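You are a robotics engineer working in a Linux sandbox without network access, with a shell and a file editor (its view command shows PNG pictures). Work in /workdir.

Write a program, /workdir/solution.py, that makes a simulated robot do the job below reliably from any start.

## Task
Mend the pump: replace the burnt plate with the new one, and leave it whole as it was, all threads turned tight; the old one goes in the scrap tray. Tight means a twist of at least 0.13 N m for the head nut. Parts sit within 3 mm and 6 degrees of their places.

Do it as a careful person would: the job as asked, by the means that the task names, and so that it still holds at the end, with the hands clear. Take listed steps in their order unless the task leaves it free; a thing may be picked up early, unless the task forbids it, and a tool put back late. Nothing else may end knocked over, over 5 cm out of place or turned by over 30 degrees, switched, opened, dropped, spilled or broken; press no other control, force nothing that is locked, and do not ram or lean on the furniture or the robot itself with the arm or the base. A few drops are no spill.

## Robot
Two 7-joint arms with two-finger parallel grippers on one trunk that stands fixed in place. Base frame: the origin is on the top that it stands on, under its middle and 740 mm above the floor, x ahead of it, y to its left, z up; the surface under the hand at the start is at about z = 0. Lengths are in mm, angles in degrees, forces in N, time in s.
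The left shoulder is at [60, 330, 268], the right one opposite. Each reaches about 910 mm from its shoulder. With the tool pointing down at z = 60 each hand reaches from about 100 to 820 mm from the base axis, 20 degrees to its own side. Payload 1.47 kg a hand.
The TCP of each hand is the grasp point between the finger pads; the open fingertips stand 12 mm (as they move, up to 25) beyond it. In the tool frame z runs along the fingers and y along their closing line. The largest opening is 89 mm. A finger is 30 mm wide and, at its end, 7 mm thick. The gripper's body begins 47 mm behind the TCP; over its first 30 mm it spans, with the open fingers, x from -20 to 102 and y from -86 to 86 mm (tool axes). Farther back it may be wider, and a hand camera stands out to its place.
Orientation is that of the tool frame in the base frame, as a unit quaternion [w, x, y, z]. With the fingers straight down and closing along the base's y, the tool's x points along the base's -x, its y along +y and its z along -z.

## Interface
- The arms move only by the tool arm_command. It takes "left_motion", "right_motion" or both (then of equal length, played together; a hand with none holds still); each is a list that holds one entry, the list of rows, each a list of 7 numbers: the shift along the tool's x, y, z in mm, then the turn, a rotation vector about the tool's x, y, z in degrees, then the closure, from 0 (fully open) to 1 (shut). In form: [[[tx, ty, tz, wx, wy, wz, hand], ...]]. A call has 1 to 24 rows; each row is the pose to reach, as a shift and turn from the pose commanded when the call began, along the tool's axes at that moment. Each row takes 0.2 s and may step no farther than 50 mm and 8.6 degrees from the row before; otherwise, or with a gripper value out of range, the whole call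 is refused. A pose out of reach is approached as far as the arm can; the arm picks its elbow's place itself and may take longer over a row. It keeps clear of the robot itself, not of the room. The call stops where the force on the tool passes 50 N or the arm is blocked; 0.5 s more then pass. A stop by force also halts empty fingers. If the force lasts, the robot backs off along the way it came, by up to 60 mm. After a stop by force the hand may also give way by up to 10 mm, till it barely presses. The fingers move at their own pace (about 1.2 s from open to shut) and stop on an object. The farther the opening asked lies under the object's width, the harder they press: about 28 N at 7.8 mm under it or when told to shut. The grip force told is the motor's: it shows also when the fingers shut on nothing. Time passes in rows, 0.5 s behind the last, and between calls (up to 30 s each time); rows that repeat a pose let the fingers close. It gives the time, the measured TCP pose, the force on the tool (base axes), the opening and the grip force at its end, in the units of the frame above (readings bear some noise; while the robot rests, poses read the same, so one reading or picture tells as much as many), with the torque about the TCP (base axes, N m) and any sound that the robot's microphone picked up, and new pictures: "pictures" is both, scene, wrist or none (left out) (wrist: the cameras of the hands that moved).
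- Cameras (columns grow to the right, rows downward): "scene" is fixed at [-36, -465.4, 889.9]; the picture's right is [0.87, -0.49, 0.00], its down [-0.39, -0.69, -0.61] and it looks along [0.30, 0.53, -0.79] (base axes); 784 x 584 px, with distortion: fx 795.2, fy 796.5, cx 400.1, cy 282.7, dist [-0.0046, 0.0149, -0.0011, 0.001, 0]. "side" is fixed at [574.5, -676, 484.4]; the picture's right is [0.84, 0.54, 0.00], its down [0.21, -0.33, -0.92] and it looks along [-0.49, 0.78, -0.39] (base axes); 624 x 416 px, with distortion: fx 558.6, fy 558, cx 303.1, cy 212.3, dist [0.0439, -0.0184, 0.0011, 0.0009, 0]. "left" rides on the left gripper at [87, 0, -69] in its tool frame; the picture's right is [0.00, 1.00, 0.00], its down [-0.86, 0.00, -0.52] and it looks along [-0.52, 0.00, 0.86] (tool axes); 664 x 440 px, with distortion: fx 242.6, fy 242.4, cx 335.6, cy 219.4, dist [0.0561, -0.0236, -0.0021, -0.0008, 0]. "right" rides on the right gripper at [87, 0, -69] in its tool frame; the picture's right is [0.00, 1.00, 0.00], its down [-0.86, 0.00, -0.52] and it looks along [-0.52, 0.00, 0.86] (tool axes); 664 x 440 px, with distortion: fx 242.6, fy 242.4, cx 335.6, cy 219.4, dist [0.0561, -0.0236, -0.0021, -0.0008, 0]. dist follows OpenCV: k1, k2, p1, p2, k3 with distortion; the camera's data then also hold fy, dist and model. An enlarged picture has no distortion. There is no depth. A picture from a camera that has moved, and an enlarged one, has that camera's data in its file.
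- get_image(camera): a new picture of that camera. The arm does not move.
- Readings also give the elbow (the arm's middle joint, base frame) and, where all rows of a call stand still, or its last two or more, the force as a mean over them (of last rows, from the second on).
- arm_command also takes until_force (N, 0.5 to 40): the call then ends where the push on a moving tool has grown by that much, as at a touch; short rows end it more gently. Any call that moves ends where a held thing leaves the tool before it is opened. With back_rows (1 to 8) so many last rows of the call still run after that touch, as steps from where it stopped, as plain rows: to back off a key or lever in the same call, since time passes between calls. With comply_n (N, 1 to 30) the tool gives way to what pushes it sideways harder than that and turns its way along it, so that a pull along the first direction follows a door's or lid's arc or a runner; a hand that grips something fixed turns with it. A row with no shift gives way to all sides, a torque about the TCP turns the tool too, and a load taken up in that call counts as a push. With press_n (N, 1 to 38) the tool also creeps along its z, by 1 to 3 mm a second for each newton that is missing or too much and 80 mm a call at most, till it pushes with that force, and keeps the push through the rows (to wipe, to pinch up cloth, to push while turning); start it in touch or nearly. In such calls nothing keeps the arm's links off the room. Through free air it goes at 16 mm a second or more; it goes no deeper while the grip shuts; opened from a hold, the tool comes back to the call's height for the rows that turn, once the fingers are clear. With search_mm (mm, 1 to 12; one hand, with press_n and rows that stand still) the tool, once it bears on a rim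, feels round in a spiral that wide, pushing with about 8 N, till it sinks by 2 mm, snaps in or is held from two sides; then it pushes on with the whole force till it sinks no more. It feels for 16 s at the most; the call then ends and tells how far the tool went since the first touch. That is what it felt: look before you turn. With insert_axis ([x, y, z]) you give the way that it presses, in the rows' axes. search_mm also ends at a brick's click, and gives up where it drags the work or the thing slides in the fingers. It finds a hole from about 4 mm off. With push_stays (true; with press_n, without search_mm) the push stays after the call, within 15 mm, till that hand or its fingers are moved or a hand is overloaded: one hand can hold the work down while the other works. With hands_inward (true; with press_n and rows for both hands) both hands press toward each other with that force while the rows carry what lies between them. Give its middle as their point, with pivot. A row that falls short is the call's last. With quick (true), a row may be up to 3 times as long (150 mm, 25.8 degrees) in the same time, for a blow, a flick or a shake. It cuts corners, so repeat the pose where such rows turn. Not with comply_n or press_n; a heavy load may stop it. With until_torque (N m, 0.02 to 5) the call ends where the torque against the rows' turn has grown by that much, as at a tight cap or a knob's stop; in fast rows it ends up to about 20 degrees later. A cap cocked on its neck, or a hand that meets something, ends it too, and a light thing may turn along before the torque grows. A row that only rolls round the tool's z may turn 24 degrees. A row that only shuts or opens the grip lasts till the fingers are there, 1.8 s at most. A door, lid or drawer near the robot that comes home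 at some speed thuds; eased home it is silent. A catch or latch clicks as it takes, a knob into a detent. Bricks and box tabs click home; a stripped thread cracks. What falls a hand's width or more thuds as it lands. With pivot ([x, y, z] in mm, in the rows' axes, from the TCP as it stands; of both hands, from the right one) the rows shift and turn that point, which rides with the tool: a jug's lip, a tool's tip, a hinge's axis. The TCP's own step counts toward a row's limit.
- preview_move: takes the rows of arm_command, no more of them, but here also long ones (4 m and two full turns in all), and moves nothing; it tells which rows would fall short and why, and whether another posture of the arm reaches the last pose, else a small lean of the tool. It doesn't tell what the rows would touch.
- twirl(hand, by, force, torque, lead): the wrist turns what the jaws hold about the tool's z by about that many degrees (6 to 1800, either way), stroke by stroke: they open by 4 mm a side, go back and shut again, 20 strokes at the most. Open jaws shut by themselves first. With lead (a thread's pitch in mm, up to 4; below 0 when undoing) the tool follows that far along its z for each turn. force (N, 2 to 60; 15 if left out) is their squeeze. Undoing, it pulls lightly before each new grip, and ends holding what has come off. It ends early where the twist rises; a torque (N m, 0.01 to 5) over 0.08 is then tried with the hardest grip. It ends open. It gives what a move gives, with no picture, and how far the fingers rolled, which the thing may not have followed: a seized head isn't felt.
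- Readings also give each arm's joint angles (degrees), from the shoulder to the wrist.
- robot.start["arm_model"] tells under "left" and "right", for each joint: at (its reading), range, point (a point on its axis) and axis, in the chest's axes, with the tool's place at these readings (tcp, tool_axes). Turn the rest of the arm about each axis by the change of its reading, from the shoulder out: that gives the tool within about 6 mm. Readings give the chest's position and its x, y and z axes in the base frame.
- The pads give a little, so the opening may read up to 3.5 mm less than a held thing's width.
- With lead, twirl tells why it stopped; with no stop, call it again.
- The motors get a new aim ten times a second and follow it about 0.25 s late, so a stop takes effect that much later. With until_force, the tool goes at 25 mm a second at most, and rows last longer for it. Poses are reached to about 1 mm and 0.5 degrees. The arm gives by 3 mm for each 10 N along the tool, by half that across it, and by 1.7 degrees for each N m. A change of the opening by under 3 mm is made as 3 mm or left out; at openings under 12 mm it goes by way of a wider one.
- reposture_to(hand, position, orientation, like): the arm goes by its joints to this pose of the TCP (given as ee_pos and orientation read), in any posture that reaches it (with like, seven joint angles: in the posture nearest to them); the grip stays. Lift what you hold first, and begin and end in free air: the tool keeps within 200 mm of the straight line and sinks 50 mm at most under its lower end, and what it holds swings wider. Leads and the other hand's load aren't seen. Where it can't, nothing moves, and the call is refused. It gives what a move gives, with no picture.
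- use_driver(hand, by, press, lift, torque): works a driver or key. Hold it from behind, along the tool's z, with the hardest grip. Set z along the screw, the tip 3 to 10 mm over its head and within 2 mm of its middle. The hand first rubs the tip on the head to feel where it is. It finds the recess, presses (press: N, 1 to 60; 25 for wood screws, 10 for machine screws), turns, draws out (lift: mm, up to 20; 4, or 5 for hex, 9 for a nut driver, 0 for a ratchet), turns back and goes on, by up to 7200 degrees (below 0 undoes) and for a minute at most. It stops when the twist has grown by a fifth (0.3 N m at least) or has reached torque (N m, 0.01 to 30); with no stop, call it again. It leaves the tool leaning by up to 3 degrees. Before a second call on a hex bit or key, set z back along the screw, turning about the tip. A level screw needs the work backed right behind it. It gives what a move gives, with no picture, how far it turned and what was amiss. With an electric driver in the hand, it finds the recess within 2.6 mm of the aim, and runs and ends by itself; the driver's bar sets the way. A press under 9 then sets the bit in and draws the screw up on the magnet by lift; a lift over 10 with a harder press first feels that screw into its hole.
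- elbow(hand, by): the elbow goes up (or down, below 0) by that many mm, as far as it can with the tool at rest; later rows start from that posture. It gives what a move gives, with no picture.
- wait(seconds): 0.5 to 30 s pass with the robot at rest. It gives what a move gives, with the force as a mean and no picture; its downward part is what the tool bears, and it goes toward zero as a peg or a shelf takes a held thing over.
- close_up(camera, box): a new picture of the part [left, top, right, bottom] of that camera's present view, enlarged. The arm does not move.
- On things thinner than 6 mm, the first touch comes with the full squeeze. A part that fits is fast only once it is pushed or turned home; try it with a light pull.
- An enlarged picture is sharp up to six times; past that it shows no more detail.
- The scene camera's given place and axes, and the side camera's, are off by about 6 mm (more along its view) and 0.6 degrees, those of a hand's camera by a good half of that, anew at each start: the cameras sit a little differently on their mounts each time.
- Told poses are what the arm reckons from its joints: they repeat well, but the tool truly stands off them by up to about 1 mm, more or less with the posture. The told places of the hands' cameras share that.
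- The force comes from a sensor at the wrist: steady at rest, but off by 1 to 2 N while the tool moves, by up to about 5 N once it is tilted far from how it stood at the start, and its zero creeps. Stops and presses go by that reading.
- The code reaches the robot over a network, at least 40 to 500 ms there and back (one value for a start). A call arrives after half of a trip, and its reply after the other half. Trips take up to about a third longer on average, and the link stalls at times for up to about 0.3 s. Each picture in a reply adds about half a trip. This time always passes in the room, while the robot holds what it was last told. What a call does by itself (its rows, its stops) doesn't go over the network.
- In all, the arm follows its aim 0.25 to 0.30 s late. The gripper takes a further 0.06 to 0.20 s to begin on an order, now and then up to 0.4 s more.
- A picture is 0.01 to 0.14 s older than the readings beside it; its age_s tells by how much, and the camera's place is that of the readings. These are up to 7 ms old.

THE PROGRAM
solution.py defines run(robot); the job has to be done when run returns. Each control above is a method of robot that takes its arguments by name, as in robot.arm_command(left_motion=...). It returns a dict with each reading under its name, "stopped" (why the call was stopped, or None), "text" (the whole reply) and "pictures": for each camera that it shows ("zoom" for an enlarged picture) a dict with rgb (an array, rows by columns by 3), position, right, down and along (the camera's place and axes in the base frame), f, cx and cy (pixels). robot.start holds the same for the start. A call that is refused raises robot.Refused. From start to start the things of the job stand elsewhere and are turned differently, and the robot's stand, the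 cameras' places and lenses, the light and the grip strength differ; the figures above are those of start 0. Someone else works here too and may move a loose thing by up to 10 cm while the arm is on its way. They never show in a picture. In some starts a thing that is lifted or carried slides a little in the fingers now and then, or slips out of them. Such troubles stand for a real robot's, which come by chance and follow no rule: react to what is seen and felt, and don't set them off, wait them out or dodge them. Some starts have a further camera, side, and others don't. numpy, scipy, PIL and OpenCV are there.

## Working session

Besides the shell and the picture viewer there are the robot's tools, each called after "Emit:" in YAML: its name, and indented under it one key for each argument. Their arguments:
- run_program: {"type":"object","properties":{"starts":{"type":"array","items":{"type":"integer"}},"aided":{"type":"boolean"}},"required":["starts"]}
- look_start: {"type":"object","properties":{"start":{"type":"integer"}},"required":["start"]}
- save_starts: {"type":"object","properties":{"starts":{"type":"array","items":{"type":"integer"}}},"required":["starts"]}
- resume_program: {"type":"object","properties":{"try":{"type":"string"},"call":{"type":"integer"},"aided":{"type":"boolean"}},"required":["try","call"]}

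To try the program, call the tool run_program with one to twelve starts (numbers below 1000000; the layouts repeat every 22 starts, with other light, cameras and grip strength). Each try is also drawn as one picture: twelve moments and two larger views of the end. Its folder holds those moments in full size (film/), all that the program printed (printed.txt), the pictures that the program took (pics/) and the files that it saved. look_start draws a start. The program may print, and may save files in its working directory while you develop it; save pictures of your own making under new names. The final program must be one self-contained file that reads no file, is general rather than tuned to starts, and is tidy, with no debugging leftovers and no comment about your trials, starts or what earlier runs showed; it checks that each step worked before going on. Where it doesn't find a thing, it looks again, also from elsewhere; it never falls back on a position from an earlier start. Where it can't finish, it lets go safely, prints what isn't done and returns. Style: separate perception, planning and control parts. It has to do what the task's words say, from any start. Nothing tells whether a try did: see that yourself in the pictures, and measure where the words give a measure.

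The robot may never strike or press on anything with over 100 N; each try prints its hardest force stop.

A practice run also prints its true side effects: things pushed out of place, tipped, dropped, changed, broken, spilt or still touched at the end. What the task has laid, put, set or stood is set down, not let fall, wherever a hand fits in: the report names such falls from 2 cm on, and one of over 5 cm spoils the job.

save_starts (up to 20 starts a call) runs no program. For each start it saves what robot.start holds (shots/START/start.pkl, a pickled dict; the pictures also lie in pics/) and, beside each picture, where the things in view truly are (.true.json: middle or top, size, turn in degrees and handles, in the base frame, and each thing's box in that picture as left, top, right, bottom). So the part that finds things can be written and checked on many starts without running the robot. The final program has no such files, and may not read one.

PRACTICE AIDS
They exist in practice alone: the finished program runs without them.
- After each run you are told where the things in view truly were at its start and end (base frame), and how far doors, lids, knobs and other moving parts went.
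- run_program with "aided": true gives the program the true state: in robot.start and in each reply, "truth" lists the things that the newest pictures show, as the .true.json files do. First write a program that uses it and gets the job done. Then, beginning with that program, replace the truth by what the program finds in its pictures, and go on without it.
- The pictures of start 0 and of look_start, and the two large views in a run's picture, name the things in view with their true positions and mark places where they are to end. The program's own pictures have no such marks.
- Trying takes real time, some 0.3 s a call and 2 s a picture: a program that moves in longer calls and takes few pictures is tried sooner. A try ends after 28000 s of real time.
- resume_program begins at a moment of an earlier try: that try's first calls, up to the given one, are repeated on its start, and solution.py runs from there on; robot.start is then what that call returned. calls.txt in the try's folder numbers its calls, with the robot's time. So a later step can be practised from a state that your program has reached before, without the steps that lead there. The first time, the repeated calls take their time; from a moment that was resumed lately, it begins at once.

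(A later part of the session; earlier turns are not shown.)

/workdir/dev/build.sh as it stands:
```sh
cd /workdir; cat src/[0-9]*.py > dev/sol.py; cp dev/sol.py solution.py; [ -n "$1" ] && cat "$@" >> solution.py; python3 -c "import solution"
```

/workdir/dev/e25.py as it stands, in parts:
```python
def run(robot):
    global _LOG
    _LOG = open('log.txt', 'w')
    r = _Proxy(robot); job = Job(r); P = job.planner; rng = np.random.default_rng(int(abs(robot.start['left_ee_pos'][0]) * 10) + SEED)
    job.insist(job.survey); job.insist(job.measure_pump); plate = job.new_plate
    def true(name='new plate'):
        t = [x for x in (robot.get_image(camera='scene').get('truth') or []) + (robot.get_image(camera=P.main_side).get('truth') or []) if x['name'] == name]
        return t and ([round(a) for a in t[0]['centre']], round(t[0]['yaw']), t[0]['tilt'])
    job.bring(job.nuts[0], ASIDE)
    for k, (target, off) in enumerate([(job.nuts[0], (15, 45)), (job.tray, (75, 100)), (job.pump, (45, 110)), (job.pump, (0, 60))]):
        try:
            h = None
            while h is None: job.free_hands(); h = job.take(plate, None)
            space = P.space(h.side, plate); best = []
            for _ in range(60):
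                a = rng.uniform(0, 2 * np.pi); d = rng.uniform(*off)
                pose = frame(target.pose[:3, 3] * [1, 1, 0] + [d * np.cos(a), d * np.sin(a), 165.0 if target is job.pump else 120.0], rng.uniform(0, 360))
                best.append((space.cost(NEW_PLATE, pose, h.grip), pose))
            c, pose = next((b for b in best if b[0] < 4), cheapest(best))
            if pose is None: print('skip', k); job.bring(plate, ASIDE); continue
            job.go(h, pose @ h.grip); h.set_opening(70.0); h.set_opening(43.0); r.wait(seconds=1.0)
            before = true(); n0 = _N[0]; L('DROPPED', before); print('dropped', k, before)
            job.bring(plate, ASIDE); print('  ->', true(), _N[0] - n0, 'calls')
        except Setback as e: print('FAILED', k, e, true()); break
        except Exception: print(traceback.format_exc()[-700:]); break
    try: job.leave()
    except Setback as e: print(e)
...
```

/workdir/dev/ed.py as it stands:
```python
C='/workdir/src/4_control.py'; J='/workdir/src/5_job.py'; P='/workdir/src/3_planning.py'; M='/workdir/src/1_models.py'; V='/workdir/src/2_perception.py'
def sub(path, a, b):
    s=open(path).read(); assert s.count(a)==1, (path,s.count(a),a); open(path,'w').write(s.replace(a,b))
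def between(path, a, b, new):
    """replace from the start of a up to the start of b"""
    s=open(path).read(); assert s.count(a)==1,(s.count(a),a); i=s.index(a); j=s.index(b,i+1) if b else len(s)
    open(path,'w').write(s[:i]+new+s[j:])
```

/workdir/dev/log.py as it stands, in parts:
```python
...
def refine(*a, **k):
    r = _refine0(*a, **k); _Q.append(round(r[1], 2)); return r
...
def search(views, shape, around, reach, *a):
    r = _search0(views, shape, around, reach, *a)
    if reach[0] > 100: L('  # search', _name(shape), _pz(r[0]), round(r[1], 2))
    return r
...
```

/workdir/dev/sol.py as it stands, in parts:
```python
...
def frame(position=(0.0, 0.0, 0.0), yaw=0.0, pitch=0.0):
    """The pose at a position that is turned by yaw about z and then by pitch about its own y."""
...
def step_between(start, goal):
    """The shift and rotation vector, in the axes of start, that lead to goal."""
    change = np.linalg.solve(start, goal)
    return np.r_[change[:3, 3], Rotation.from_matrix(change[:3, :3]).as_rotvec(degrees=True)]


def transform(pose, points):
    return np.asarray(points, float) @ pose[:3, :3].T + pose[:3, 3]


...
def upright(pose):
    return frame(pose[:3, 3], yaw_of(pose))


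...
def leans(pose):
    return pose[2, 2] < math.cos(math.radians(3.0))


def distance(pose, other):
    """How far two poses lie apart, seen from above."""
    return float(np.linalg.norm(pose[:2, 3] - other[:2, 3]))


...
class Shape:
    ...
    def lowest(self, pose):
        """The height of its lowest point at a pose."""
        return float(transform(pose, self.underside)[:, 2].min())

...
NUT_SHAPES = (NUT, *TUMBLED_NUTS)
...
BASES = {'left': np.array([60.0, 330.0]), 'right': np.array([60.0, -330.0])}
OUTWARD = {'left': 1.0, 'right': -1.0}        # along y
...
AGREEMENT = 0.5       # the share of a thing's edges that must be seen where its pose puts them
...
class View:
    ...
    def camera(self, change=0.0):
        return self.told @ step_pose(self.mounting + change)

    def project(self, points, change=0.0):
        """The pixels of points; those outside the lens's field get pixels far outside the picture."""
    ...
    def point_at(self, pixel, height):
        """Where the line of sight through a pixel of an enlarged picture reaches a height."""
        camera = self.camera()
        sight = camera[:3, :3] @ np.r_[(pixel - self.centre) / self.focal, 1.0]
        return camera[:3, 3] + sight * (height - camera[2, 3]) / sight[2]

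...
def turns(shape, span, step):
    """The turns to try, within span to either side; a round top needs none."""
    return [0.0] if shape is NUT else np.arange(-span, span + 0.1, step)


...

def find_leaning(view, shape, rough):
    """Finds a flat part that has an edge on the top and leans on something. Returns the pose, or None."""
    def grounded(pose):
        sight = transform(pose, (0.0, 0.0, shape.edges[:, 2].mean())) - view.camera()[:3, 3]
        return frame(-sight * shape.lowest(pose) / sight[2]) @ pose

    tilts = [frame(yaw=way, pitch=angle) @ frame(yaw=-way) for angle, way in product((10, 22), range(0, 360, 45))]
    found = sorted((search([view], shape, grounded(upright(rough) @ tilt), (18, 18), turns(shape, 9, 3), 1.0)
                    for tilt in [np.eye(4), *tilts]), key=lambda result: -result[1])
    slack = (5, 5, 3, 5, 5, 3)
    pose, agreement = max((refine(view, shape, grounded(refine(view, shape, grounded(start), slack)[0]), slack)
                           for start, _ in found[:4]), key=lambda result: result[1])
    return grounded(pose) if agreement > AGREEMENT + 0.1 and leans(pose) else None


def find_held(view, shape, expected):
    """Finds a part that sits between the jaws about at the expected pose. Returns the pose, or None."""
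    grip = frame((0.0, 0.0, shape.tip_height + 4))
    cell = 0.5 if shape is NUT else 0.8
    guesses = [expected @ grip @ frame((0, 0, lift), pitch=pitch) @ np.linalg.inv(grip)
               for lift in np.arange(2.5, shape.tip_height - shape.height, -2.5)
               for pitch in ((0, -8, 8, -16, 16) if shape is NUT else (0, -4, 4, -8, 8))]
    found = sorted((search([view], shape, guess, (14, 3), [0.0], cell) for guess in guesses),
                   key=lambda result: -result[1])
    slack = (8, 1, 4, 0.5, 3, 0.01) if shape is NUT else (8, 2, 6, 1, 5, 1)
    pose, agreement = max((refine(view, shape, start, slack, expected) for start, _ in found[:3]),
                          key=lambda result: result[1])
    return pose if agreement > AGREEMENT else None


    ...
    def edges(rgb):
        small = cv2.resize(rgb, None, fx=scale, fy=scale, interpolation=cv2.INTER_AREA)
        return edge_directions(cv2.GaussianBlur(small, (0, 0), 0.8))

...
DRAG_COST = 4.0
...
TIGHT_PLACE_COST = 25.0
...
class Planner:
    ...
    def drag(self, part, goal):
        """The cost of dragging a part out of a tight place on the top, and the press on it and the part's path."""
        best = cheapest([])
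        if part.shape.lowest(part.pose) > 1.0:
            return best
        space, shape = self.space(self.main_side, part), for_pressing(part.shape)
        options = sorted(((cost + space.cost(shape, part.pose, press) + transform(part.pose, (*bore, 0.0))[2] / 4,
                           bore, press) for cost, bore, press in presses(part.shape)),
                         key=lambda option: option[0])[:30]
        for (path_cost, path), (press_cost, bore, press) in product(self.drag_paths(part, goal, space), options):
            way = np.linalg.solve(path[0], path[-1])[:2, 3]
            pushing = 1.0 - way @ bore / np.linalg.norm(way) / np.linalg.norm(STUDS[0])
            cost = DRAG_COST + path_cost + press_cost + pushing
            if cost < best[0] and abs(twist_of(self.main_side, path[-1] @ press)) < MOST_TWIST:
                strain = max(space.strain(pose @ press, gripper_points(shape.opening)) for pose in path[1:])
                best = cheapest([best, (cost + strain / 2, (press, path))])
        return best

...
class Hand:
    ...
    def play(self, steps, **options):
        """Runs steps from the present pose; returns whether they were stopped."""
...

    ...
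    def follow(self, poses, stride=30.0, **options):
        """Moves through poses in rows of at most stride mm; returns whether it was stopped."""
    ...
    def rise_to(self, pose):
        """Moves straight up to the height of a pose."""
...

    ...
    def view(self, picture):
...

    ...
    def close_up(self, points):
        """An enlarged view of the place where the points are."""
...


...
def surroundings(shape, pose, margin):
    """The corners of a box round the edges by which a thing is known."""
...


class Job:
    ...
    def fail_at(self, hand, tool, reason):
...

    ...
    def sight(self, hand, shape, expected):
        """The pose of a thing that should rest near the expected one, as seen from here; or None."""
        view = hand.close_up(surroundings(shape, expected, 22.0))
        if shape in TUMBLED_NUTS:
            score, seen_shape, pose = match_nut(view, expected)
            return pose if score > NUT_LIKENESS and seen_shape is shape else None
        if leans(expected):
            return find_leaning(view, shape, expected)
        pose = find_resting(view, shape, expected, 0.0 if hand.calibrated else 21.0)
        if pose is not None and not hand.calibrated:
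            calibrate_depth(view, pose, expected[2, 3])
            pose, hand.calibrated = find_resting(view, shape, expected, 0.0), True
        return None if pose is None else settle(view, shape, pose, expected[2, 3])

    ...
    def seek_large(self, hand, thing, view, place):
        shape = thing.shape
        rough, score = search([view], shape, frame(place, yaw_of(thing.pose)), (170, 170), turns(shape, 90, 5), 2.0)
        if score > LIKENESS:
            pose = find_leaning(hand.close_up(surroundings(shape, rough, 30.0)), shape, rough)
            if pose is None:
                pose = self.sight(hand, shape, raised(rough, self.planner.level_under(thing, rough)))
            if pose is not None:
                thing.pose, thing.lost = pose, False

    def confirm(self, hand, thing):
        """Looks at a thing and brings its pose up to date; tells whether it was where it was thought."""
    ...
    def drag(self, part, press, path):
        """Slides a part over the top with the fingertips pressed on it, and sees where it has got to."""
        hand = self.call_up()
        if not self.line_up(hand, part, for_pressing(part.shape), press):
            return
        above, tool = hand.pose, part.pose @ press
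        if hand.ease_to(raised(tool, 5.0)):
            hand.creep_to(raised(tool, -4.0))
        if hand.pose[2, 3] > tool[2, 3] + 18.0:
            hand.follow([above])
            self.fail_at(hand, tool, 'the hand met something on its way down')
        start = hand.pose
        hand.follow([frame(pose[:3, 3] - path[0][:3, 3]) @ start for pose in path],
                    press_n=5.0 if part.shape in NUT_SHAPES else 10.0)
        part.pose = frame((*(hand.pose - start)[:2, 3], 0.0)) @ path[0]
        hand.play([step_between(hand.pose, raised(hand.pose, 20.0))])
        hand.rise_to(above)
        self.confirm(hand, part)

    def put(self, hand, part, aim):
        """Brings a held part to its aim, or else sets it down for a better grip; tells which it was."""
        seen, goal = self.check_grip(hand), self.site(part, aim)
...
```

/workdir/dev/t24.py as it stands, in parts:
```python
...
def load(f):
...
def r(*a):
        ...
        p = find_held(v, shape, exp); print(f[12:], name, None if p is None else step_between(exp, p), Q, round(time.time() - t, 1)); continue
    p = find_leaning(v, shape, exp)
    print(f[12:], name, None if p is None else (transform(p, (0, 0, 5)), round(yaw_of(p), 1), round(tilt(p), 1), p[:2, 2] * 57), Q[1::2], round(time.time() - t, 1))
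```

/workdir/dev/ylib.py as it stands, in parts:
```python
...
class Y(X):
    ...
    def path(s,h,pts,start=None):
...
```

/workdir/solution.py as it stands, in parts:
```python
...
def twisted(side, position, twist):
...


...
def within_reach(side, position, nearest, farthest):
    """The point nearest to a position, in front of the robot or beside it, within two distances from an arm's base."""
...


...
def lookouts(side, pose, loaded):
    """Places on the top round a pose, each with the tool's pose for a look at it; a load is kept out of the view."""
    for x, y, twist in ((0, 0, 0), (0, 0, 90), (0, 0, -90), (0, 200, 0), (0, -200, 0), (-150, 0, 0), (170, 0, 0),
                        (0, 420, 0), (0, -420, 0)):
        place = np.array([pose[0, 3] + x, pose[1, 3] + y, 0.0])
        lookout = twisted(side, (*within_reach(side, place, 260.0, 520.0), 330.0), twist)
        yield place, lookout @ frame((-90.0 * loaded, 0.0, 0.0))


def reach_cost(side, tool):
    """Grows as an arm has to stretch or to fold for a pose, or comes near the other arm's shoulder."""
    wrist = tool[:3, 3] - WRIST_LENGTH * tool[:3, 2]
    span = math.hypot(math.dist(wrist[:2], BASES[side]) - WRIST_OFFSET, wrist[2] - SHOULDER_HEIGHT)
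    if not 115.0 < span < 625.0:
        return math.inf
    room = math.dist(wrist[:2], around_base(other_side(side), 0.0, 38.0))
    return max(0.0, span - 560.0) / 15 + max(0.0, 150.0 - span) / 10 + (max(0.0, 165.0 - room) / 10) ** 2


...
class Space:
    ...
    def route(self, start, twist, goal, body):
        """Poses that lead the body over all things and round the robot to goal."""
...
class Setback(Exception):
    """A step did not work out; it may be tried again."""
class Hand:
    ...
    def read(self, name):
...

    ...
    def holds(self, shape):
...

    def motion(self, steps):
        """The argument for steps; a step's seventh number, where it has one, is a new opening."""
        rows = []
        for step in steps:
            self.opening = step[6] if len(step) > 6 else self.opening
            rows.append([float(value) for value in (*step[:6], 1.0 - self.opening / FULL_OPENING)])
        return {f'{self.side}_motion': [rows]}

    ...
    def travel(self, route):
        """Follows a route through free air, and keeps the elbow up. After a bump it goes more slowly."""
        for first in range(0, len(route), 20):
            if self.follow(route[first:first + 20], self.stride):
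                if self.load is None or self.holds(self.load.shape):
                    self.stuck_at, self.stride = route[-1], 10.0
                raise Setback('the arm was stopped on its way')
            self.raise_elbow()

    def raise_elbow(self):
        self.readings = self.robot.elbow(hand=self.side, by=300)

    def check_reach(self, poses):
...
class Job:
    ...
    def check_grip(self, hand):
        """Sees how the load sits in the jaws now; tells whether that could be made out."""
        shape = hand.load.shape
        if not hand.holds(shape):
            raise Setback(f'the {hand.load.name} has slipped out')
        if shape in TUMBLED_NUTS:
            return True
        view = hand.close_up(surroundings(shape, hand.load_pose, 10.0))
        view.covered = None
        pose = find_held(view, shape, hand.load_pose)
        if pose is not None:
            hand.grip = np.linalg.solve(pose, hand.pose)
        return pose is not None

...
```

```bash
cd /workdir/dev; cat > e_.py <<'EOF'
from ed import *
between(V, "def find_leaning(view, shape, rough):", "def find_held(", '''def find_perched(view, shape, rough):
    """Finds a flat part that lies on something or leans against it. Returns the pose, or None."""
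    def at_level(pose, level):
        sight = transform(pose, (0.0, 0.0, shape.edges[:, 2].mean())) - view.camera()[:3, 3]
        return frame(sight * (level - shape.lowest(pose)) / sight[2]) @ pose

    def fitted(pose):
        for _ in range(2):
            pose, agreement = refine(view, shape, pose, (5, 5, 3, 5, 5, 3))
            pose = pose if shape.lowest(pose) > 6.0 else at_level(pose, 0.0)
        return pose, agreement

    guesses = [at_level(upright(rough), level) for level in range(0, 41, 8)]
    guesses += [at_level(upright(rough) @ frame(yaw=way, pitch=angle) @ frame(yaw=-way), 0.0)
                for angle, way in product((10, 22), range(0, 360, 45))]
    found = sorted((search([view], shape, guess, (18, 18), turns(shape, 9, 3), 1.0) for guess in guesses),
                   key=lambda result: -result[1])
    pose, agreement = max((fitted(start) for start, _ in found[:4]), key=lambda result: result[1])
    return pose if agreement > AGREEMENT + 0.1 and (leans(pose) or pose[2, 3] > 6.0) else None


''')
sub(J, "            return find_leaning(view, shape, expected)", "            return find_perched(view, shape, expected)")
sub(J, '''            pose = find_leaning(hand.close_up(surroundings(shape, rough, 30.0)), shape, rough)
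            if pose is None:
''', '''            pose = None
            if hand.calibrated:
                pose = find_perched(hand.close_up(surroundings(shape, rough, 30.0)), shape, rough)
            if pose is None:
''')
sub(J, '''        hand.follow([frame(pose[:3, 3] - path[0][:3, 3]) @ start for pose in path],
                    press_n=5.0 if part.shape in NUT_SHAPES else 10.0)
''', '''        hand.play([step_between(start, frame(pose[:3, 3] - path[0][:3, 3]) @ start) for pose in path],
                  press_n=5.0 if part.shape in NUT_SHAPES else 10.0)
''')
sub(J, '''        hand.rise_to(above)
        self.confirm(hand, part)

    def put(''', '''        hand.rise_to(above)
        if not self.confirm(hand, part) or distance(part.pose, path[0]) < 15.0:
            self.fail_at(hand, tool, 'it did not slide as planned')

    def put(''')
sub(P, "            cost = DRAG_COST + path_cost + press_cost + pushing\n", "            cost = DRAG_COST + path_cost + press_cost + pushing + TIGHT_PLACE_COST * leans(part.pose)\n")
EOF
python3 e_.py; sed -i 's/find_leaning/find_perched/' t24.py; cd ..; sh dev/build.sh dev/log.py; cd dev; python3 t24.py '../runs/028_start33/v*rest.pkl' 8;  python3 t24.py '../runs/028_start57/v*rest.pkl' 6; python3 t24.py '../runs/027_start57/v*rest.pkl' 6; grep -a DROPPED ../runs/028_start{33,57}/log.txt
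```

```text
start33/v195_rest.pkl NEW_PLATE (array([282.2, 130.5,  28.3]), 125.0, np.float64(0.2), array([0.2, 0.1])) [0.79, 0.79, 0.79, 0.82] 1.4
start33/v200_rest.pkl NEW_PLATE (array([283.3, 129.6,  28.9]), 125.1, np.float64(0.4), array([-0.1, -0.4])) [0.83, 0.83, 0.84, 0.86] 1.4
start33/v207_rest.pkl NEW_PLATE (array([283. , 131.7,  27.7]), 125.1, np.float64(0.1), array([ 0. , -0.1])) [0.78, 0.76, 0.78, 0.76] 1.4
start33/v212_rest.pkl NEW_PLATE (array([282.5, 130.4,  28.4]), 125.1, np.float64(0.5), array([0.3, 0.4])) [0.84, 0.84, 0.84, 0.86] 1.5
start33/v220_rest.pkl NEW_PLATE (array([282.7, 130.1,  28.5]), 125.1, np.float64(0.2), array([0.2, 0.1])) [0.79, 0.79, 0.79, 0.78] 1.5
start33/v225_rest.pkl NEW_PLATE (array([282.6, 130.9,  28.3]), 125.0, np.float64(0.4), array([0.4, 0.2])) [0.89, 0.9, 0.89, 0.91] 1.5
start33/v240_rest.pkl NEW_PLATE (array([282.4, 130.7,  28.2]), 125.1, np.float64(0.1), array([0. , 0.1])) [0.8, 0.8, 0.79, 0.79] 1.5
start33/v245_rest.pkl NEW_PLATE (array([283.2, 129.5,  28.9]), 125.2, np.float64(0.5), array([-0. , -0.5])) [0.84, 0.85, 0.85, 0.84] 1.5
start57/v172_rest.pkl NEW_PLATE (array([233.6, 100. ,  27.6]), 149.1, np.float64(0.2), array([-0. ,  0.2])) [0.95, 0.94, 0.95, 0.95] 1.6
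start57/v177_rest.pkl NEW_PLATE (array([233.3, 100.1,  28.2]), 149.1, np.float64(0.3), array([0.3, 0. ])) [0.97, 0.97, 0.97, 0.97] 1.6
start57/v184_rest.pkl NEW_PLATE (array([234.1,  99.9,  28.3]), 149.1, np.float64(0.2), array([-0.2,  0.2])) [0.95, 0.95, 0.95, 0.95] 1.7
start57/v189_rest.pkl NEW_PLATE (array([233.4, 100. ,  27.8]), 149.1, np.float64(0.2), array([-0. ,  0.2])) [0.97, 0.97, 0.97, 0.97] 1.6
start57/v202_rest.pkl NEW_PLATE (array([233.8, 100.1,  28. ]), 149.1, np.float64(0.2), array([-0. ,  0.2])) [0.94, 0.94, 0.94, 0.94] 1.6
start57/v207_rest.pkl NEW_PLATE (array([233.4,  99.9,  28.1]), 149.1, np.float64(0.3), array([ 0.3, -0.1])) [0.97, 0.96, 0.97, 0.97] 1.7
start57/v428_rest.pkl NEW_PLATE (array([ 411.3, -302.8,   20.5]), 126.8, np.float64(14.5), array([-7.5, 12.1])) [0.91, 0.91, 0.91, 0.48] 1.6
start57/v432_rest.pkl NEW_PLATE (array([ 411.3, -302.3,   20.8]), 126.7, np.float64(14.5), array([-7. , 12.4])) [0.93, 0.91, 0.54, 0.92] 1.5
start57/v438_rest.pkl NEW_PLATE (array([ 411.2, -302.4,   20.7]), 126.7, np.float64(14.7), array([-7.6, 12.3])) [0.96, 0.96, 0.96, 0.96] 1.4
start57/v444_rest.pkl NEW_PLATE (array([ 411.5, -302.7,   20.2]), 126.9, np.float64(14.2), array([-7.3, 11.9])) [0.98, 0.99, 0.99, 0.57] 1.5
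start57/v448_rest.pkl NEW_PLATE (array([ 411.1, -302.2,   20.7]), 126.8, np.float64(14.5), array([-7.2, 12.3])) [0.83, 0.83, 0.6, 0.82] 1.5
../runs/028_start33/log.txt:DROPPED ([288, -122, 10], 126, 4)
../runs/028_start33/log.txt:DROPPED ([283, 130, 27], 125, 0)
../runs/028_start57/log.txt:DROPPED ([320, -83, 17], 72, 13)
../runs/028_start57/log.txt:DROPPED ([233, 100, 27], -31, 0)
```

```bash
cd /workdir; sed -e 's/\[(job.nuts\[0\], (15, 45)), (job.tray, (75, 100)), (job.pump, (45, 110)), (job.pump, (0, 60))\]/[(job.nuts[0], (15, 45)), (job.tray, (75, 100)), (job.tray, (50, 110)), (job.tray, (60, 120))]/' dev/e25.py > dev/e26.py; grep -c "(50, 110)" dev/e26.py; sh dev/build.sh dev/log.py dev/e26.py
```

```text
1
```

Emit:
run_program:
  starts: [24,29,30,33,57,23]
  aided: true

```text
start 24: the program ran to its end; ended at 562 s after 257 calls; force stops 0; side effects: none; picture: runs/029_start24/film.png
truly, at the start (base frame, mm): new plate middle [138.0, -533.0, 5.0], turned -85.0 degrees; finned cylinder head middle [250.0, -420.0, 106.0], turned -90.0 degrees; red air shroud middle [250.0, -420.0, 133.0], turned -90.0 degrees; head nut middle [217.0, -373.0, 133.0], turned -90.0 degrees; head nut middle [283.0, -373.0, 133.0], turned -90.0 degrees; head nut middle [217.0, -467.0, 133.0], turned -90.0 degrees; head nut middle [283.0, -467.0, 133.0], turned -90.0 degrees; burnt plate middle [250.0, -420.0, 85.0], turned -90.0 degrees; scrap top [191.0, -170.0, 4.0], turned -57.0 degrees; red-handled valve middle [315.0, 89.0, 38.0], turned -90.0 degrees; pump leaflet middle [508.0, -234.0, 133.0], turned -93.0 degrees; push-in gauge middle [267.0, 89.0, 32.0], turned -90.0 degrees; push-in coupler middle [322.0, 143.0, 40.0], turned -90.0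 degrees; bronze silencer middle [212.0, 89.0, 36.0], turned -90.0 degrees; white flow valve middle [261.0, 143.0, 35.0], turned -90.0 degrees; push-in coupler middle [322.0, 197.0, 40.0], turned -90.0 degrees
truly, at the end (base frame, mm): new plate middle [386.0, -540.0, 5.0], turned 150.0 degrees; finned cylinder head middle [250.0, -420.0, 106.0], turned -90.0 degrees; red air shroud middle [250.0, -420.0, 133.0], turned -90.0 degrees; head nut middle [325.0, -257.0, 8.0], turned 60.0 degrees; head nut middle [283.0, -373.0, 133.0], turned -90.0 degrees; head nut middle [217.0, -467.0, 133.0], turned -90.0 degrees; head nut middle [283.0, -467.0, 133.0], turned -90.0 degrees; burnt plate middle [250.0, -420.0, 85.0], turned -90.0 degrees; scrap top [187.0, -172.0, 4.0], turned -58.0 degrees
While bringing the first nut aside: the first nut has slipped out.
Looking for the first nut.
dropped 0 ([334, -218, 18], -60, 14)
Looking for the new plate.
  -> ([401, -540, 5], 0, 0) 27 calls
FAILED 1 the arm was stopped on its way ([317, -176, 17], 123, 15)
Looking for the new plate.

start 29: the program ran to its end; ended at 607 s after 314 calls; force stops 0; side effects: none; picture: runs/029_start29/film.png
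truly, at the start (base frame, mm): new plate middle [321.0, -645.0, 5.0], turned 104.0 degrees; finned cylinder head middle [200.0, -470.0, 106.0], turned -90.0 degrees; red air shroud middle [200.0, -470.0, 133.0], turned -90.0 degrees; head nut middle [167.0, -423.0, 133.0], turned -90.0 degrees; head nut middle [233.0, -423.0, 133.0], turned -90.0 degrees; head nut middle [167.0, -517.0, 133.0], turned -90.0 degrees; head nut middle [233.0, -517.0, 133.0], turned -90.0 degrees; burnt plate middle [200.0, -470.0, 85.0], turned -90.0 degrees; scrap top [182.0, -203.0, 4.0], turned -89.0 degrees; red-handled valve middle [265.0, 39.0, 38.0], turned -90.0 degrees; push-in gauge middle [217.0, 39.0, 32.0], turned -90.0 degrees; push-in coupler middle [272.0, 93.0, 40.0], turned -90.0 degrees; white flow valve middle [211.0, 93.0, 35.0], turned -90.0 degrees; push-in coupler middle [272.0, 147.0, 40.0], turned -90.0 degrees; bronze silencer middle [162.0, 39.0, 36.0], turned -90.0 degrees; black end cap middle [162.0, 93.0, 23.0], turned -90.0 degrees
truly, at the end (base frame, mm): new plate middle [283.0, -100.0, 5.0], turned -38.0 degrees; finned cylinder head middle [200.0, -470.0, 106.0], turned -90.0 degrees; red air shroud middle [200.0, -470.0, 133.0], turned -90.0 degrees; head nut middle [305.0, -321.0, 8.0], turned 30.0 degrees; head nut middle [233.0, -423.0, 133.0], turned -90.0 degrees; head nut middle [167.0, -517.0, 133.0], turned -90.0 degrees; head nut middle [233.0, -517.0, 133.0], turned -90.0 degrees; burnt plate middle [200.0, -470.0, 85.0], turned -90.0 degrees; scrap top [180.0, -202.0, 4.0], turned -90.0 degrees
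dropped 0 ([310, -287, 18], 179, 11)
Looking for the new plate.
  -> ([366, -546, 5], 150, 0) 26 calls
dropped 1 ([273, -230, 19], 91, 18)
Looking for the new plate.
  -> ([365, -546, 5], -29, 0) 29 calls
dropped 2 ([205, -267, 27], -1, 0)
Looking for the new plate.
While bringing the new plate aside: it has slid in the fingers.
  -> ([366, -546, 5], -30, 0) 31 calls
dropped 3 ([283, -100, 5], -38, 0)
Looking for the new plate.
  -> ([283, -100, 5], -38, 0) 5 calls

start 30: the program ran to its end; ended at 556 s after 319 calls; force stops 0; side effects: none; picture: runs/029_start30/film.png
truly, at the start (base frame, mm): new plate middle [344.0, -382.0, 5.0], turned -114.0 degrees; finned cylinder head middle [200.0, -170.0, 106.0], turned -90.0 degrees; red air shroud middle [200.0, -170.0, 133.0], turned -90.0 degrees; head nut middle [167.0, -123.0, 133.0], turned -90.0 degrees; head nut middle [233.0, -123.0, 133.0], turned -90.0 degrees; head nut middle [167.0, -217.0, 133.0], turned -90.0 degrees; head nut middle [233.0, -217.0, 133.0], turned -90.0 degrees; burnt plate middle [200.0, -170.0, 85.0], turned -90.0 degrees; scrap top [150.0, 159.0, 4.0], turned -106.0 degrees; pump leaflet middle [553.0, -190.0, 133.0], turned -90.0 degrees
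truly, at the end (base frame, mm): new plate middle [365.0, -110.0, 5.0], turned -120.0 degrees; finned cylinder head middle [200.0, -170.0, 106.0], turned -90.0 degrees; red air shroud middle [200.0, -170.0, 133.0], turned -90.0 degrees; head nut middle [290.0, -19.0, 8.0], turned -90.0 degrees; head nut middle [233.0, -123.0, 133.0], turned -90.0 degrees; head nut middle [167.0, -217.0, 133.0], turned -90.0 degrees; head nut middle [233.0, -217.0, 133.0], turned -90.0 degrees; burnt plate middle [200.0, -170.0, 85.0], turned -90.0 degrees; scrap top [150.0, 159.0, 4.0], turned -106.0 degrees
dropped 0 ([260, -9, 16], -145, 11)
Looking for the new plate.
While bringing the new plate aside: the jaws did not close on it.
Looking for the new plate.
  -> ([277, 76, 5], -135, 0) 23 calls
dropped 1 ([257, 247, 18], 158, 14)
Looking for the new plate.
  -> ([349, -135, 5], 90, 0) 38 calls
dropped 2 ([113, 128, 27], -34, 0)
Looking for the new plate.
  -> ([365, -109, 5], -120, 0) 26 calls
dropped 3 ([153, 41, 18], 166, 13)
Looking for the new plate.
  -> ([365, -110, 5], -120, 0) 26 calls

start 33: the program ran to its end; ended at 614 s after 294 calls; force stops 0; side effects: none; picture: runs/029_start33/film.png
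truly, at the start (base frame, mm): new plate middle [258.0, -471.0, 5.0], turned 38.0 degrees; finned cylinder head middle [250.0, -270.0, 106.0], turned -90.0 degrees; red air shroud middle [250.0, -270.0, 133.0], turned -90.0 degrees; head nut middle [217.0, -223.0, 133.0], turned -90.0 degrees; head nut middle [283.0, -223.0, 133.0], turned -90.0 degrees; head nut middle [217.0, -317.0, 133.0], turned -90.0 degrees; head nut middle [283.0, -317.0, 133.0], turned -90.0 degrees; burnt plate middle [250.0, -270.0, 85.0], turned -90.0 degrees; scrap top [207.0, 92.0, 4.0], turned -125.0 degrees; pump leaflet middle [507.0, -66.0, 133.0], turned -107.0 degrees; scrap tray middle [207.0, 92.0, 11.0], turned -125.0 degrees; red-handled valve middle [315.0, 239.0, 38.0], turned -90.0 degrees; push-in gauge middle [267.0, 239.0, 32.0], turned -90.0 degrees; bronze silencer middle [212.0, 239.0, 36.0], turned -90.0 degrees; push-in coupler middle [322.0, 293.0, 40.0], turned -90.0 degrees; white flow valve middle [261.0, 293.0, 35.0], turned -90.0 degrees
truly, at the end (base frame, mm): new plate middle [160.0, -90.0, 5.0], turned -120.0 degrees; finned cylinder head middle [250.0, -270.0, 106.0], turned -90.0 degrees; red air shroud middle [250.0, -270.0, 133.0], turned -90.0 degrees; head nut middle [326.0, -105.0, 8.0], turned -83.0 degrees; head nut middle [283.0, -223.0, 133.0], turned -90.0 degrees; head nut middle [217.0, -317.0, 133.0], turned -90.0 degrees; head nut middle [283.0, -317.0, 133.0], turned -90.0 degrees; burnt plate middle [250.0, -270.0, 85.0], turned -90.0 degrees; scrap top [206.0, 92.0, 4.0], turned -125.0 degrees
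dropped 0 ([282, -116, 5], 129, 0)
Looking for the new plate.
  -> ([282, -116, 5], 129, 0) 5 calls
dropped 1 ([299, 111, 27], 135, 0)
Looking for the new plate.
  -> ([160, -90, 5], 60, 0) 26 calls
dropped 2 ([174, 42, 23], -104, 12)
Looking for the new plate.
  -> ([145, -105, 5], -120, 0) 28 calls
dropped 3 ([235, 134, 21], -98, 10)
Looking for the new plate.
  -> ([160, -90, 5], -120, 0) 26 calls

start 57: the program ran to its end; ended at 685 s after 422 calls; force stops 0; side effects: none; picture: runs/029_start57/film.png
truly, at the start (base frame, mm): new plate middle [368.0, -191.0, 5.0], turned -58.0 degrees; finned cylinder head middle [250.0, -220.0, 106.0], turned -90.0 degrees; red air shroud middle [250.0, -220.0, 133.0], turned -90.0 degrees; head nut middle [217.0, -173.0, 133.0], turned -90.0 degrees; head nut middle [283.0, -173.0, 133.0], turned -90.0 degrees; head nut middle [217.0, -267.0, 133.0], turned -90.0 degrees; head nut middle [283.0, -267.0, 133.0], turned -90.0 degrees; burnt plate middle [250.0, -220.0, 85.0], turned -90.0 degrees; scrap top [167.0, 55.0, 4.0], turned -106.0 degrees; pump leaflet middle [573.0, -77.0, 133.0], turned -88.0 degrees; scrap tray middle [167.0, 55.0, 11.0], turned -106.0 degrees
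truly, at the end (base frame, mm): new plate middle [396.0, -333.0, 5.0], turned 153.0 degrees; finned cylinder head middle [250.0, -220.0, 106.0], turned -90.0 degrees; red air shroud middle [250.0, -220.0, 133.0], turned -90.0 degrees; head nut middle [307.0, -49.0, 8.0], turned -92.0 degrees; head nut middle [283.0, -173.0, 133.0], turned -90.0 degrees; head nut middle [217.0, -267.0, 133.0], turned -90.0 degrees; head nut middle [283.0, -267.0, 133.0], turned -90.0 degrees; burnt plate middle [250.0, -220.0, 85.0], turned -90.0 degrees; scrap top [167.0, 54.0, 4.0], turned -106.0 degrees
dropped 0 ([308, -77, 17], 69, 10)
Looking for the new plate.
  -> ([400, -326, 5], -30, 0) 26 calls
dropped 1 ([215, 113, 27], -25, 0)
Looking for the new plate.
  -> ([400, -326, 5], 150, 0) 28 calls
dropped 2 ([275, 27, 18], 161, 12)
Looking for the new plate.
  -> ([400, -326, 5], 150, 0) 28 calls
dropped 3 ([396, -333, 5], 153, 0)
Looking for the new plate.
While bringing the new plate aside: the new plate is not to be found.
Looking for the new plate.
While bringing the new plate aside: the new plate is not to be found.
Looking for the new plate.
While bringing the new plate aside: the new plate is not to be found.
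Looking for the new plate.
While bringing the new plate aside: the new plate is not to be found.
Looking for the new plate.
While bringing the new plate aside: the new plate is not to be found.
FAILED 3 it did not work after several tries ([396, -333, 5], 153, 0)

start 23: the program ran to its end; ended at 727 s after 363 calls; force stops 0; side effects: none; picture: runs/029_start23/film.png
truly, at the start (base frame, mm): new plate middle [104.0, -653.0, 5.0], turned -36.0 degrees; finned cylinder head middle [200.0, -470.0, 106.0], turned -90.0 degrees; red air shroud middle [200.0, -470.0, 133.0], turned -90.0 degrees; head nut middle [167.0, -423.0, 133.0], turned -90.0 degrees; head nut middle [233.0, -423.0, 133.0], turned -90.0 degrees; head nut middle [167.0, -517.0, 133.0], turned -90.0 degrees; head nut middle [233.0, -517.0, 133.0], turned -90.0 degrees; burnt plate middle [200.0, -470.0, 85.0], turned -90.0 degrees; scrap top [170.0, -162.0, 4.0], turned -80.0 degrees; red-handled valve middle [266.0, 39.0, 38.0], turned -90.0 degrees; push-in gauge middle [217.0, 39.0, 32.0], turned -90.0 degrees; push-in coupler middle [272.0, 93.0, 40.0], turned -90.0 degrees; white flow valve middle [211.0, 93.0, 35.0], turned -90.0 degrees; bronze silencer middle [162.0, 39.0, 36.0], turned -90.0 degrees; push-in coupler middle [272.0, 147.0, 40.0], turned -90.0 degrees; black end cap middle [162.0, 93.0, 23.0], turned -90.0 degrees
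truly, at the end (base frame, mm): new plate middle [334.0, -597.0, 5.0], turned -85.0 degrees; finned cylinder head middle [200.0, -470.0, 106.0], turned -90.0 degrees; red air shroud middle [200.0, -470.0, 133.0], turned -90.0 degrees; head nut middle [292.0, -318.0, 8.0], turned -18.0 degrees; head nut middle [233.0, -423.0, 133.0], turned -90.0 degrees; head nut middle [167.0, -517.0, 133.0], turned -90.0 degrees; head nut middle [233.0, -517.0, 133.0], turned -90.0 degrees; burnt plate middle [200.0, -470.0, 85.0], turned -90.0 degrees; scrap top [165.0, -164.0, 4.0], turned -81.0 degrees
dropped 0 ([255, -332, 16], -21, 10)
Looking for the new plate.
Looking for the new plate.
While bringing the new plate aside: it did not slide as planned.
  -> ([335, -590, 5], -89, 0) 42 calls
dropped 1 ([236, -83, 23], -170, 18)
Looking for the new plate.
  -> ([335, -590, 5], 90, 0) 28 calls
dropped 2 ([174, -183, 20], -126, 15)
Looking for the new plate.
  -> ([335, -590, 5], 90, 0) 29 calls
dropped 3 ([98, -61, 21], -64, 14)
Looking for the new plate.
While bringing the new plate aside: it did not come to rest at the right height.
Looking for the new plate.
  -> ([334, -597, 5], -85, 0) 32 calls
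```

```bash
cd /workdir; grep -an "DROPPED" runs/029_start57/log.txt; awk '/DROPPED \(\[396/{f=1} f' runs/029_start57/log.txt | grep -a "#\|>>\|!!" | head -24 | cut -c1-200; echo; grep -an -B14 "DROPPED (\[396" runs/029_start57/log.txt | cut -c1-190; echo; grep -an -B6 "SETBACK\|>> leave" runs/029_start24/log.txt | tail -14 | cut -c1-260
```

```text
130:DROPPED ([308, -77, 17], 69, 10)
184:DROPPED ([215, 113, 27], -25, 0)
241:DROPPED ([275, 27, 18], 161, 12)
297:DROPPED ([396, -333, 5], 153, 0)
>> carry new plate aside
>> find_again new plate
  # search NEW_PLATE [-44.79  32.87   0.   155.83   0.  ] 0.02
  # search NEW_PLATE [ 39.43 -26.35   0.    60.83   0.  ] 0.0
  # search NEW_PLATE [-47.41  38.27   0.    95.83   0.  ] 0.01
  # search NEW_PLATE [ 284.42  305.58    0.   -174.17    0.  ] 0.02
  # search NEW_PLATE [-108.82    1.86    0.   -174.17    0.  ] 0.03
  # search NEW_PLATE [ -54.48   23.02    0.   -179.17    0.  ] 0.02
  # search NEW_PLATE [476.38  73.99   0.    90.83   0.  ] 0.0
  # search NEW_PLATE [ 74.91 370.83   0.   170.83   0.  ] 0.0
  # search NEW_PLATE [ -70.24 -348.34    0.     75.83    0.  ] 0.01
!! SETBACK in find_again the new plate is not to be found
!! SETBACK in carry the new plate is not to be found
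>> carry new plate aside
>> find_again new plate
  # search NEW_PLATE [-46.65  27.53   0.   170.83   0.  ] 0.02
  # search NEW_PLATE [ 46.74 -13.92   0.    85.83   0.  ] 0.0
  # search NEW_PLATE [-47.35  42.74   0.    95.83   0.  ] 0.01
  # search NEW_PLATE [284.31 296.64   0.   165.83   0.  ] 0.02
  # search NEW_PLATE [-81.82  14.93   0.   175.83   0.  ] 0.03
  # search NEW_PLATE [-45.42  31.85   0.   155.83   0.  ] 0.02
  # search NEW_PLATE [ 242.18  296.14    0.   -174.17    0.  ] 0.0
  # search NEW_PLATE [  43.21  339.93    0.   -174.17    0.  ] 0.0
  # search NEW_PLATE [ -71.11 -346.54    0.     80.83    0.  ] 0.01

283-  # 244 rest NEW_PLATE exp [ 399.97 -325.52    0.    -30.18    0.  ] diff [ 0.14 -0.28  0.44 -0.   -0.05  0.01] [0.92] TRUE [400.0, -326.0, 5.0] 150.0 0
284-245 preview every row is in reach
285-246 arm r t434 1 [-0.2  0.7  0.   0.3  0.3  0.3  0.2]  p [400.3, -325.3, 132.0] hd -30.4 F [0.4, 0.0, -0.3] T [-0.01, 0.05, -0.02] w 71.6 J [13,-17,-12,152,-5,45,35] ez 563 
286-247 arm r t439 11 [ -0.7   1.2 107.7  -0.3  -0.3  -0.2   0.2] {'until_force': 8.0} p [399.1, -326.3, 24.2] hd -30.4 F [0.5, 0.4, -0.1] T [-0.07, 0.07, -0.02] w 71.6 J [14,2,-13,156,2,22,
287-248 arm r t440 1 [0.  0.  0.  0.  0.  0.  0.5]  p [399.0, -326.1, 24.9] hd -30.4 F [0.6, 0.6, -0.2] T [0.12, -0.18, -0.08] w 52.1 J [14,2,-13,156,0,22,31] ez 559 
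288-249 arm r t444 11 [   0.3    0.4 -107.     0.     0.     0.     0.5] {'until_force': 18.0} p [399.6, -326.5, 122.8] hd -30.4 F [-0.4, 0.1, -0.5] T [-0.02, -0.05, -0.03] w 42.8 J [12,-16,
289-250 elb r t445 0   p [399.5, -326.8, 122.5] hd -30.4 F [0.0, 0.1, -0.4] T [-0.01, 0.0, -0.02] w 42.8 J [12,-16,-12,152,-5,44,34] ez 564 
290-251 arm r t450 22 [-334.2 -158.8  -20.8   -0.2   -0.  -107.8    0.5]  p [191.4, -20.2, 143.9] hd 77.4 F [0.2, 0.1, -0.2] T [-0.02, 0.03, -0.02] w 42.8 J [56,-19,11,151,5,48,-14] ez 562 
291-252 elb r t451 0   p [191.8, -20.7, 144.0] hd 77.3 F [0.2, -0.1, -0.1] T [0.01, 0.03, -0.02] w 42.8 J [56,-19,10,151,5,48,-14] ez 562 
292-253 arm r t454 10 [ 119.6 -128.1   -0.    -0.2   -0.   -38.5    0.5]  p [92.9, 124.3, 144.1] hd 115.8 F [0.2, 0.1, -0.3] T [-0.01, 0.02, -0.03] w 42.8 J [66,4,21,128,-2,49,-28] ez 557 
293-254 elb r t455 0   p [93.1, 124.0, 144.2] hd 115.8 F [0.1, -0.1, -0.4] T [0.02, 0.01, -0.02] w 42.8 J [66,4,21,128,-2,49,-28] ez 557 
294-255 arm r t456 1 [0.  0.  0.  0.  0.  0.  0.2]  p [93.0, 124.1, 144.2] hd 115.8 F [0.3, 0.1, -0.3] T [-0.01, 0.04, -0.02] w 69.5 J [66,4,21,128,-2,49,-28] ez 557 
295-256 arm r t457 1 [0.  0.  0.  0.  0.  0.  0.5]  p [93.1, 124.1, 144.1] hd 115.8 F [0.3, -0.1, -0.3] T [0.02, 0.04, -0.02] w 42.8 J [66,4,21,128,-2,49,-28] ez 557 
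296-257 wai r t459 0  {'seconds': 1.0} p [93.1, 124.1, 144.1] hd 115.8 F [0.3, 0.0, -0.5] T [0.0, 0.04, -0.02] w 42.8 J [66,4,21,128,-2,49,-28] ez 557 
297:DROPPED ([396, -333, 5], 153, 0)

124-127 arm r t320 15 [  -2.5   -1.4    0.   -24.9   -0.  -117.4    0.9]  p [218.3, -372.0, 166.8] hd 45.1 F [-0.2, 0.0, 0.3] T [-0.02, -0.02, 0.03] w 17.3 J [4,-61,-6,169,-14,80,-40] ez 457 
125-128 arm r t322 2 [-0.   0.  -1.5  0.   0.   0.   0.9]  p [218.5, -372.0, 168.3] hd 45.0 F [-0.2, -0.2, 0.0] T [0.03, -0.03, 0.01] w 17.3 J [4,-61,-6,169,-14,81,-40] ez 456 
126-129 arm r t323 4 [-1.3 -0.1 -5.4  0.1 -0.1 -0.1  0.9] {'until_force': 4.0} p [218.2, -371.6, 173.6] hd 44.9 F [-0.1, -0.1, 0.1] T [0.01, -0.05, 0.01] w 17.3 J [4,-61,-6,168,-14,82,-40] ez 455 
127-130 arm r t325 5 [-10.    0.1 -47.1   0.   -0.   -0.    0.9] {'until_force': 18.0} p [218.3, -372.0, 205.8] hd 45.0 F [0.1, -0.1, 0.3] T [0.0, -0.02, 0.01] w 8.6 J [5,-61,-6,163,-13,87,-41] ez 455 ['stopped in row 4 (right hand): the held thing left the to
128-131 elb r t326 0   p [218.3, -372.0, 205.6] hd 45.0 F [0.0, -0.1, 0.1] T [0.0, -0.03, 0.02] w 8.6 J [5,-61,-6,163,-13,87,-41] ez 455 
129:!! SETBACK in carry the first nut has slipped out
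--
235-214 arm r t481 11 [   0.    -0.  -107.4    0.     0.     0.     0.5] {'until_force': 18.0} p [400.8, -539.7, 131.9] hd -0.2 F [-0.4, -0.1, -5.3] T [0.03, -0.06, 0.02] w 51.8 J [-42,-5,10,140,1,46,-32] ez 564 
236-215 elb r t482 0   p [400.8, -539.7, 131.6] hd -0.2 F [-0.5, -0.1, -5.5] T [0.03, -0.08, 0.01] w 51.8 J [-42,-5,10,140,1,46,-32] ez 564 
237-216 arm r t488 24 [-122.1 -332.1  -10.7   -0.5    0.   -89.7    0.5]  p [279.3, -207.0, 144.0] hd 89.7 F [0.0, -0.2, -5.1] T [0.04, -0.02, 0.01] w 51.8 J [3,-44,28,165,22,58,-78] ez 510 
238-217 arm r t488 1 [18.2 -6.1 -0.4  0.1  0.2 -5.7  0.5]  p [273.3, -189.0, 144.3] hd 94.9 F [-0.3, -0.7, -5.6] T [0.11, -0.05, 0.01] w 51.8 J [6,-43,28,164,22,58,-80] ez 514 
239-218 elb r t490 0   p [273.4, -188.9, 144.0] hd 95.1 F [-0.3, -0.3, 0.0] T [0.04, -0.05, 0.01] w 42.8 J [25,-39,9,165,7,54,-67] ez 528 
240-219 arm r t491 5 [ 76.2 -20.2  -0.6  -0.    0.2 -22.3   0.5]  p [271.7, -183.8, 144.2] hd 96.8 F [-0.3, -0.2, -0.2] T [0.04, -0.05, 0.01] w 42.8 J [26,-39,10,164,7,54,-68] ez 529 ['stopped in row 1 (right hand): the held thing left the tool; the commanded 
241:>> leave
```

```bash
cd /workdir/dev; cat > e_.py <<'EOF'
from ed import *
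between(C, '''        for first in range(0, len(route), 20):''', "    def raise_elbow", '''        for first in range(0, len(route), 20):
            stopped = self.follow(route[first:first + 20], self.stride)
            if not stopped:
                self.raise_elbow()
            self.check_load()
            if stopped:
                self.stuck_at, self.stride = route[-1], 10.0
                raise Setback('the arm was stopped on its way')

''')
sub(C, '''    def motion(self, steps):''', '''    def check_load(self):
        if self.load and not self.holds(self.load.shape):
            raise Setback(f'the {self.load.name} has slipped out')

    def motion(self, steps):''')
sub(J, '''        shape = hand.load.shape
        if not hand.holds(shape):
            raise Setback(f'the {hand.load.name} has slipped out')
''', '''        hand.check_load()
        shape = hand.load.shape
''')
between(P, "    for x, y, twist in ((0, 0, 0), (0, 0, 90)", "def reach_cost", '''    for shift in sorted(product((0, -160, 170), (0, 200, -200, 420, -420)), key=np.linalg.norm):
        place = np.r_[pose[:2, 3] + shift, 0.0]
        for twist in (0.0,) if any(shift) else (0.0, 90.0, -90.0):
            lookout = twisted(side, (*within_reach(side, place, 260.0, 520.0), 330.0), twist)
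            yield place, lookout @ frame((-90.0 * loaded, 0.0, 0.0))


''')
EOF
python3 e_.py; cd ..; sh dev/build.sh; awk 'length>118 {print FILENAME": "FNR": "length": "$0}' src/*.py
python3 - <<'EOF'
import ast,re,collections
s=open('/workdir/solution.py').read(); t=ast.parse(s)
names=collections.Counter(re.findall(r'[A-Za-z_]\w*', s))
defs=set()
for n in ast.walk(t):
    if isinstance(n,(ast.FunctionDef,ast.ClassDef)): defs.add(n.name)
    if isinstance(n,ast.Name) and isinstance(n.ctx,ast.Store): defs.add(n.id)
    if isinstance(n,ast.Attribute) and isinstance(n.ctx,ast.Store): defs.add(n.attr)
    if isinstance(n,ast.alias): defs.add(n.asname or n.name)
print([d for d in defs if names[d]<2])
for f in ast.walk(t):
    if isinstance(f,ast.FunctionDef):
        st={n.id for n in ast.walk(f) if isinstance(n,ast.Name) and isinstance(n.ctx,ast.Store)}|{a.arg for a in f.args.args}
        ld={n.id for n in ast.walk(f) if isinstance(n,ast.Name) and isinstance(n.ctx,ast.Load)}
        u=st-ld-{'_','self'}
        if u: print(f.name,u)
EOF
```

```text
src/2_perception.py: 333: 119:         pose = frame(view.point_at(view.project(middle) + np.subtract(peak, reach) / scale, middle[2]) - middle) @ pose
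src/3_planning.py: 49: 122:     return BASES[side] + radius * np.array([math.cos(math.radians(angle)), OUTWARD[side] * math.sin(math.radians(angle))])
src/3_planning.py: 58: 119:     """The point nearest to a position, in front of the robot or beside it, within two distances from an arm's base."""
src/3_planning.py: 387: 123:                 aside = np.abs(here @ [there[1], -there[0]]) / np.maximum(np.linalg.norm(here, axis=1), math.hypot(*there))
src/3_planning.py: 392: 123:         """A free spot for a held part: near the pump, not far to go, in front of the robot and handy for the next step."""
['run']
```

```bash
cd /workdir/dev; cat > e_.py <<'EOF'
from ed import *
sub(V, "        pose = frame(view.point_at(view.project(middle) + np.subtract(peak, reach) / scale, middle[2]) - middle) @ pose\n",
"        pixel = view.project(middle) + np.subtract(peak, reach) / scale\n        pose = frame(view.point_at(pixel, middle[2]) - middle) @ pose\n")
sub(P, "    return BASES[side] + radius * np.array([math.cos(math.radians(angle)), OUTWARD[side] * math.sin(math.radians(angle))])",
"    return BASES[side] + transform(frame(yaw=OUTWARD[side] * angle), (radius, 0.0, 0.0))[:2]")
sub(P, '"""The point nearest to a position, in front of the robot or beside it, within two distances from an arm\'s base."""',
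 '"""The point nearest to a position, ahead of the robot or beside it, within a ring round an arm\'s base."""')
sub(P, "                aside = np.abs(here @ [there[1], -there[0]]) / np.maximum(np.linalg.norm(here, axis=1), math.hypot(*there))\n",
"                farther = np.maximum(np.linalg.norm(here, axis=1), np.linalg.norm(there))\n                aside = np.abs(here @ [there[1], -there[0]]) / farther\n")
sub(P, '"""A free spot for a held part: near the pump, not far to go, in front of the robot and handy for the next step."""',
 '"""A free spot for a held part: near the pump, not far to go, ahead of the robot, handy for the next step."""')
EOF
python3 e_.py; cd ..; sh dev/build.sh dev/log.py; awk 'length>118 {print FILENAME": "FNR": "length}' src/*.py; cp -r src src_v030
```

```text
(no output)
```

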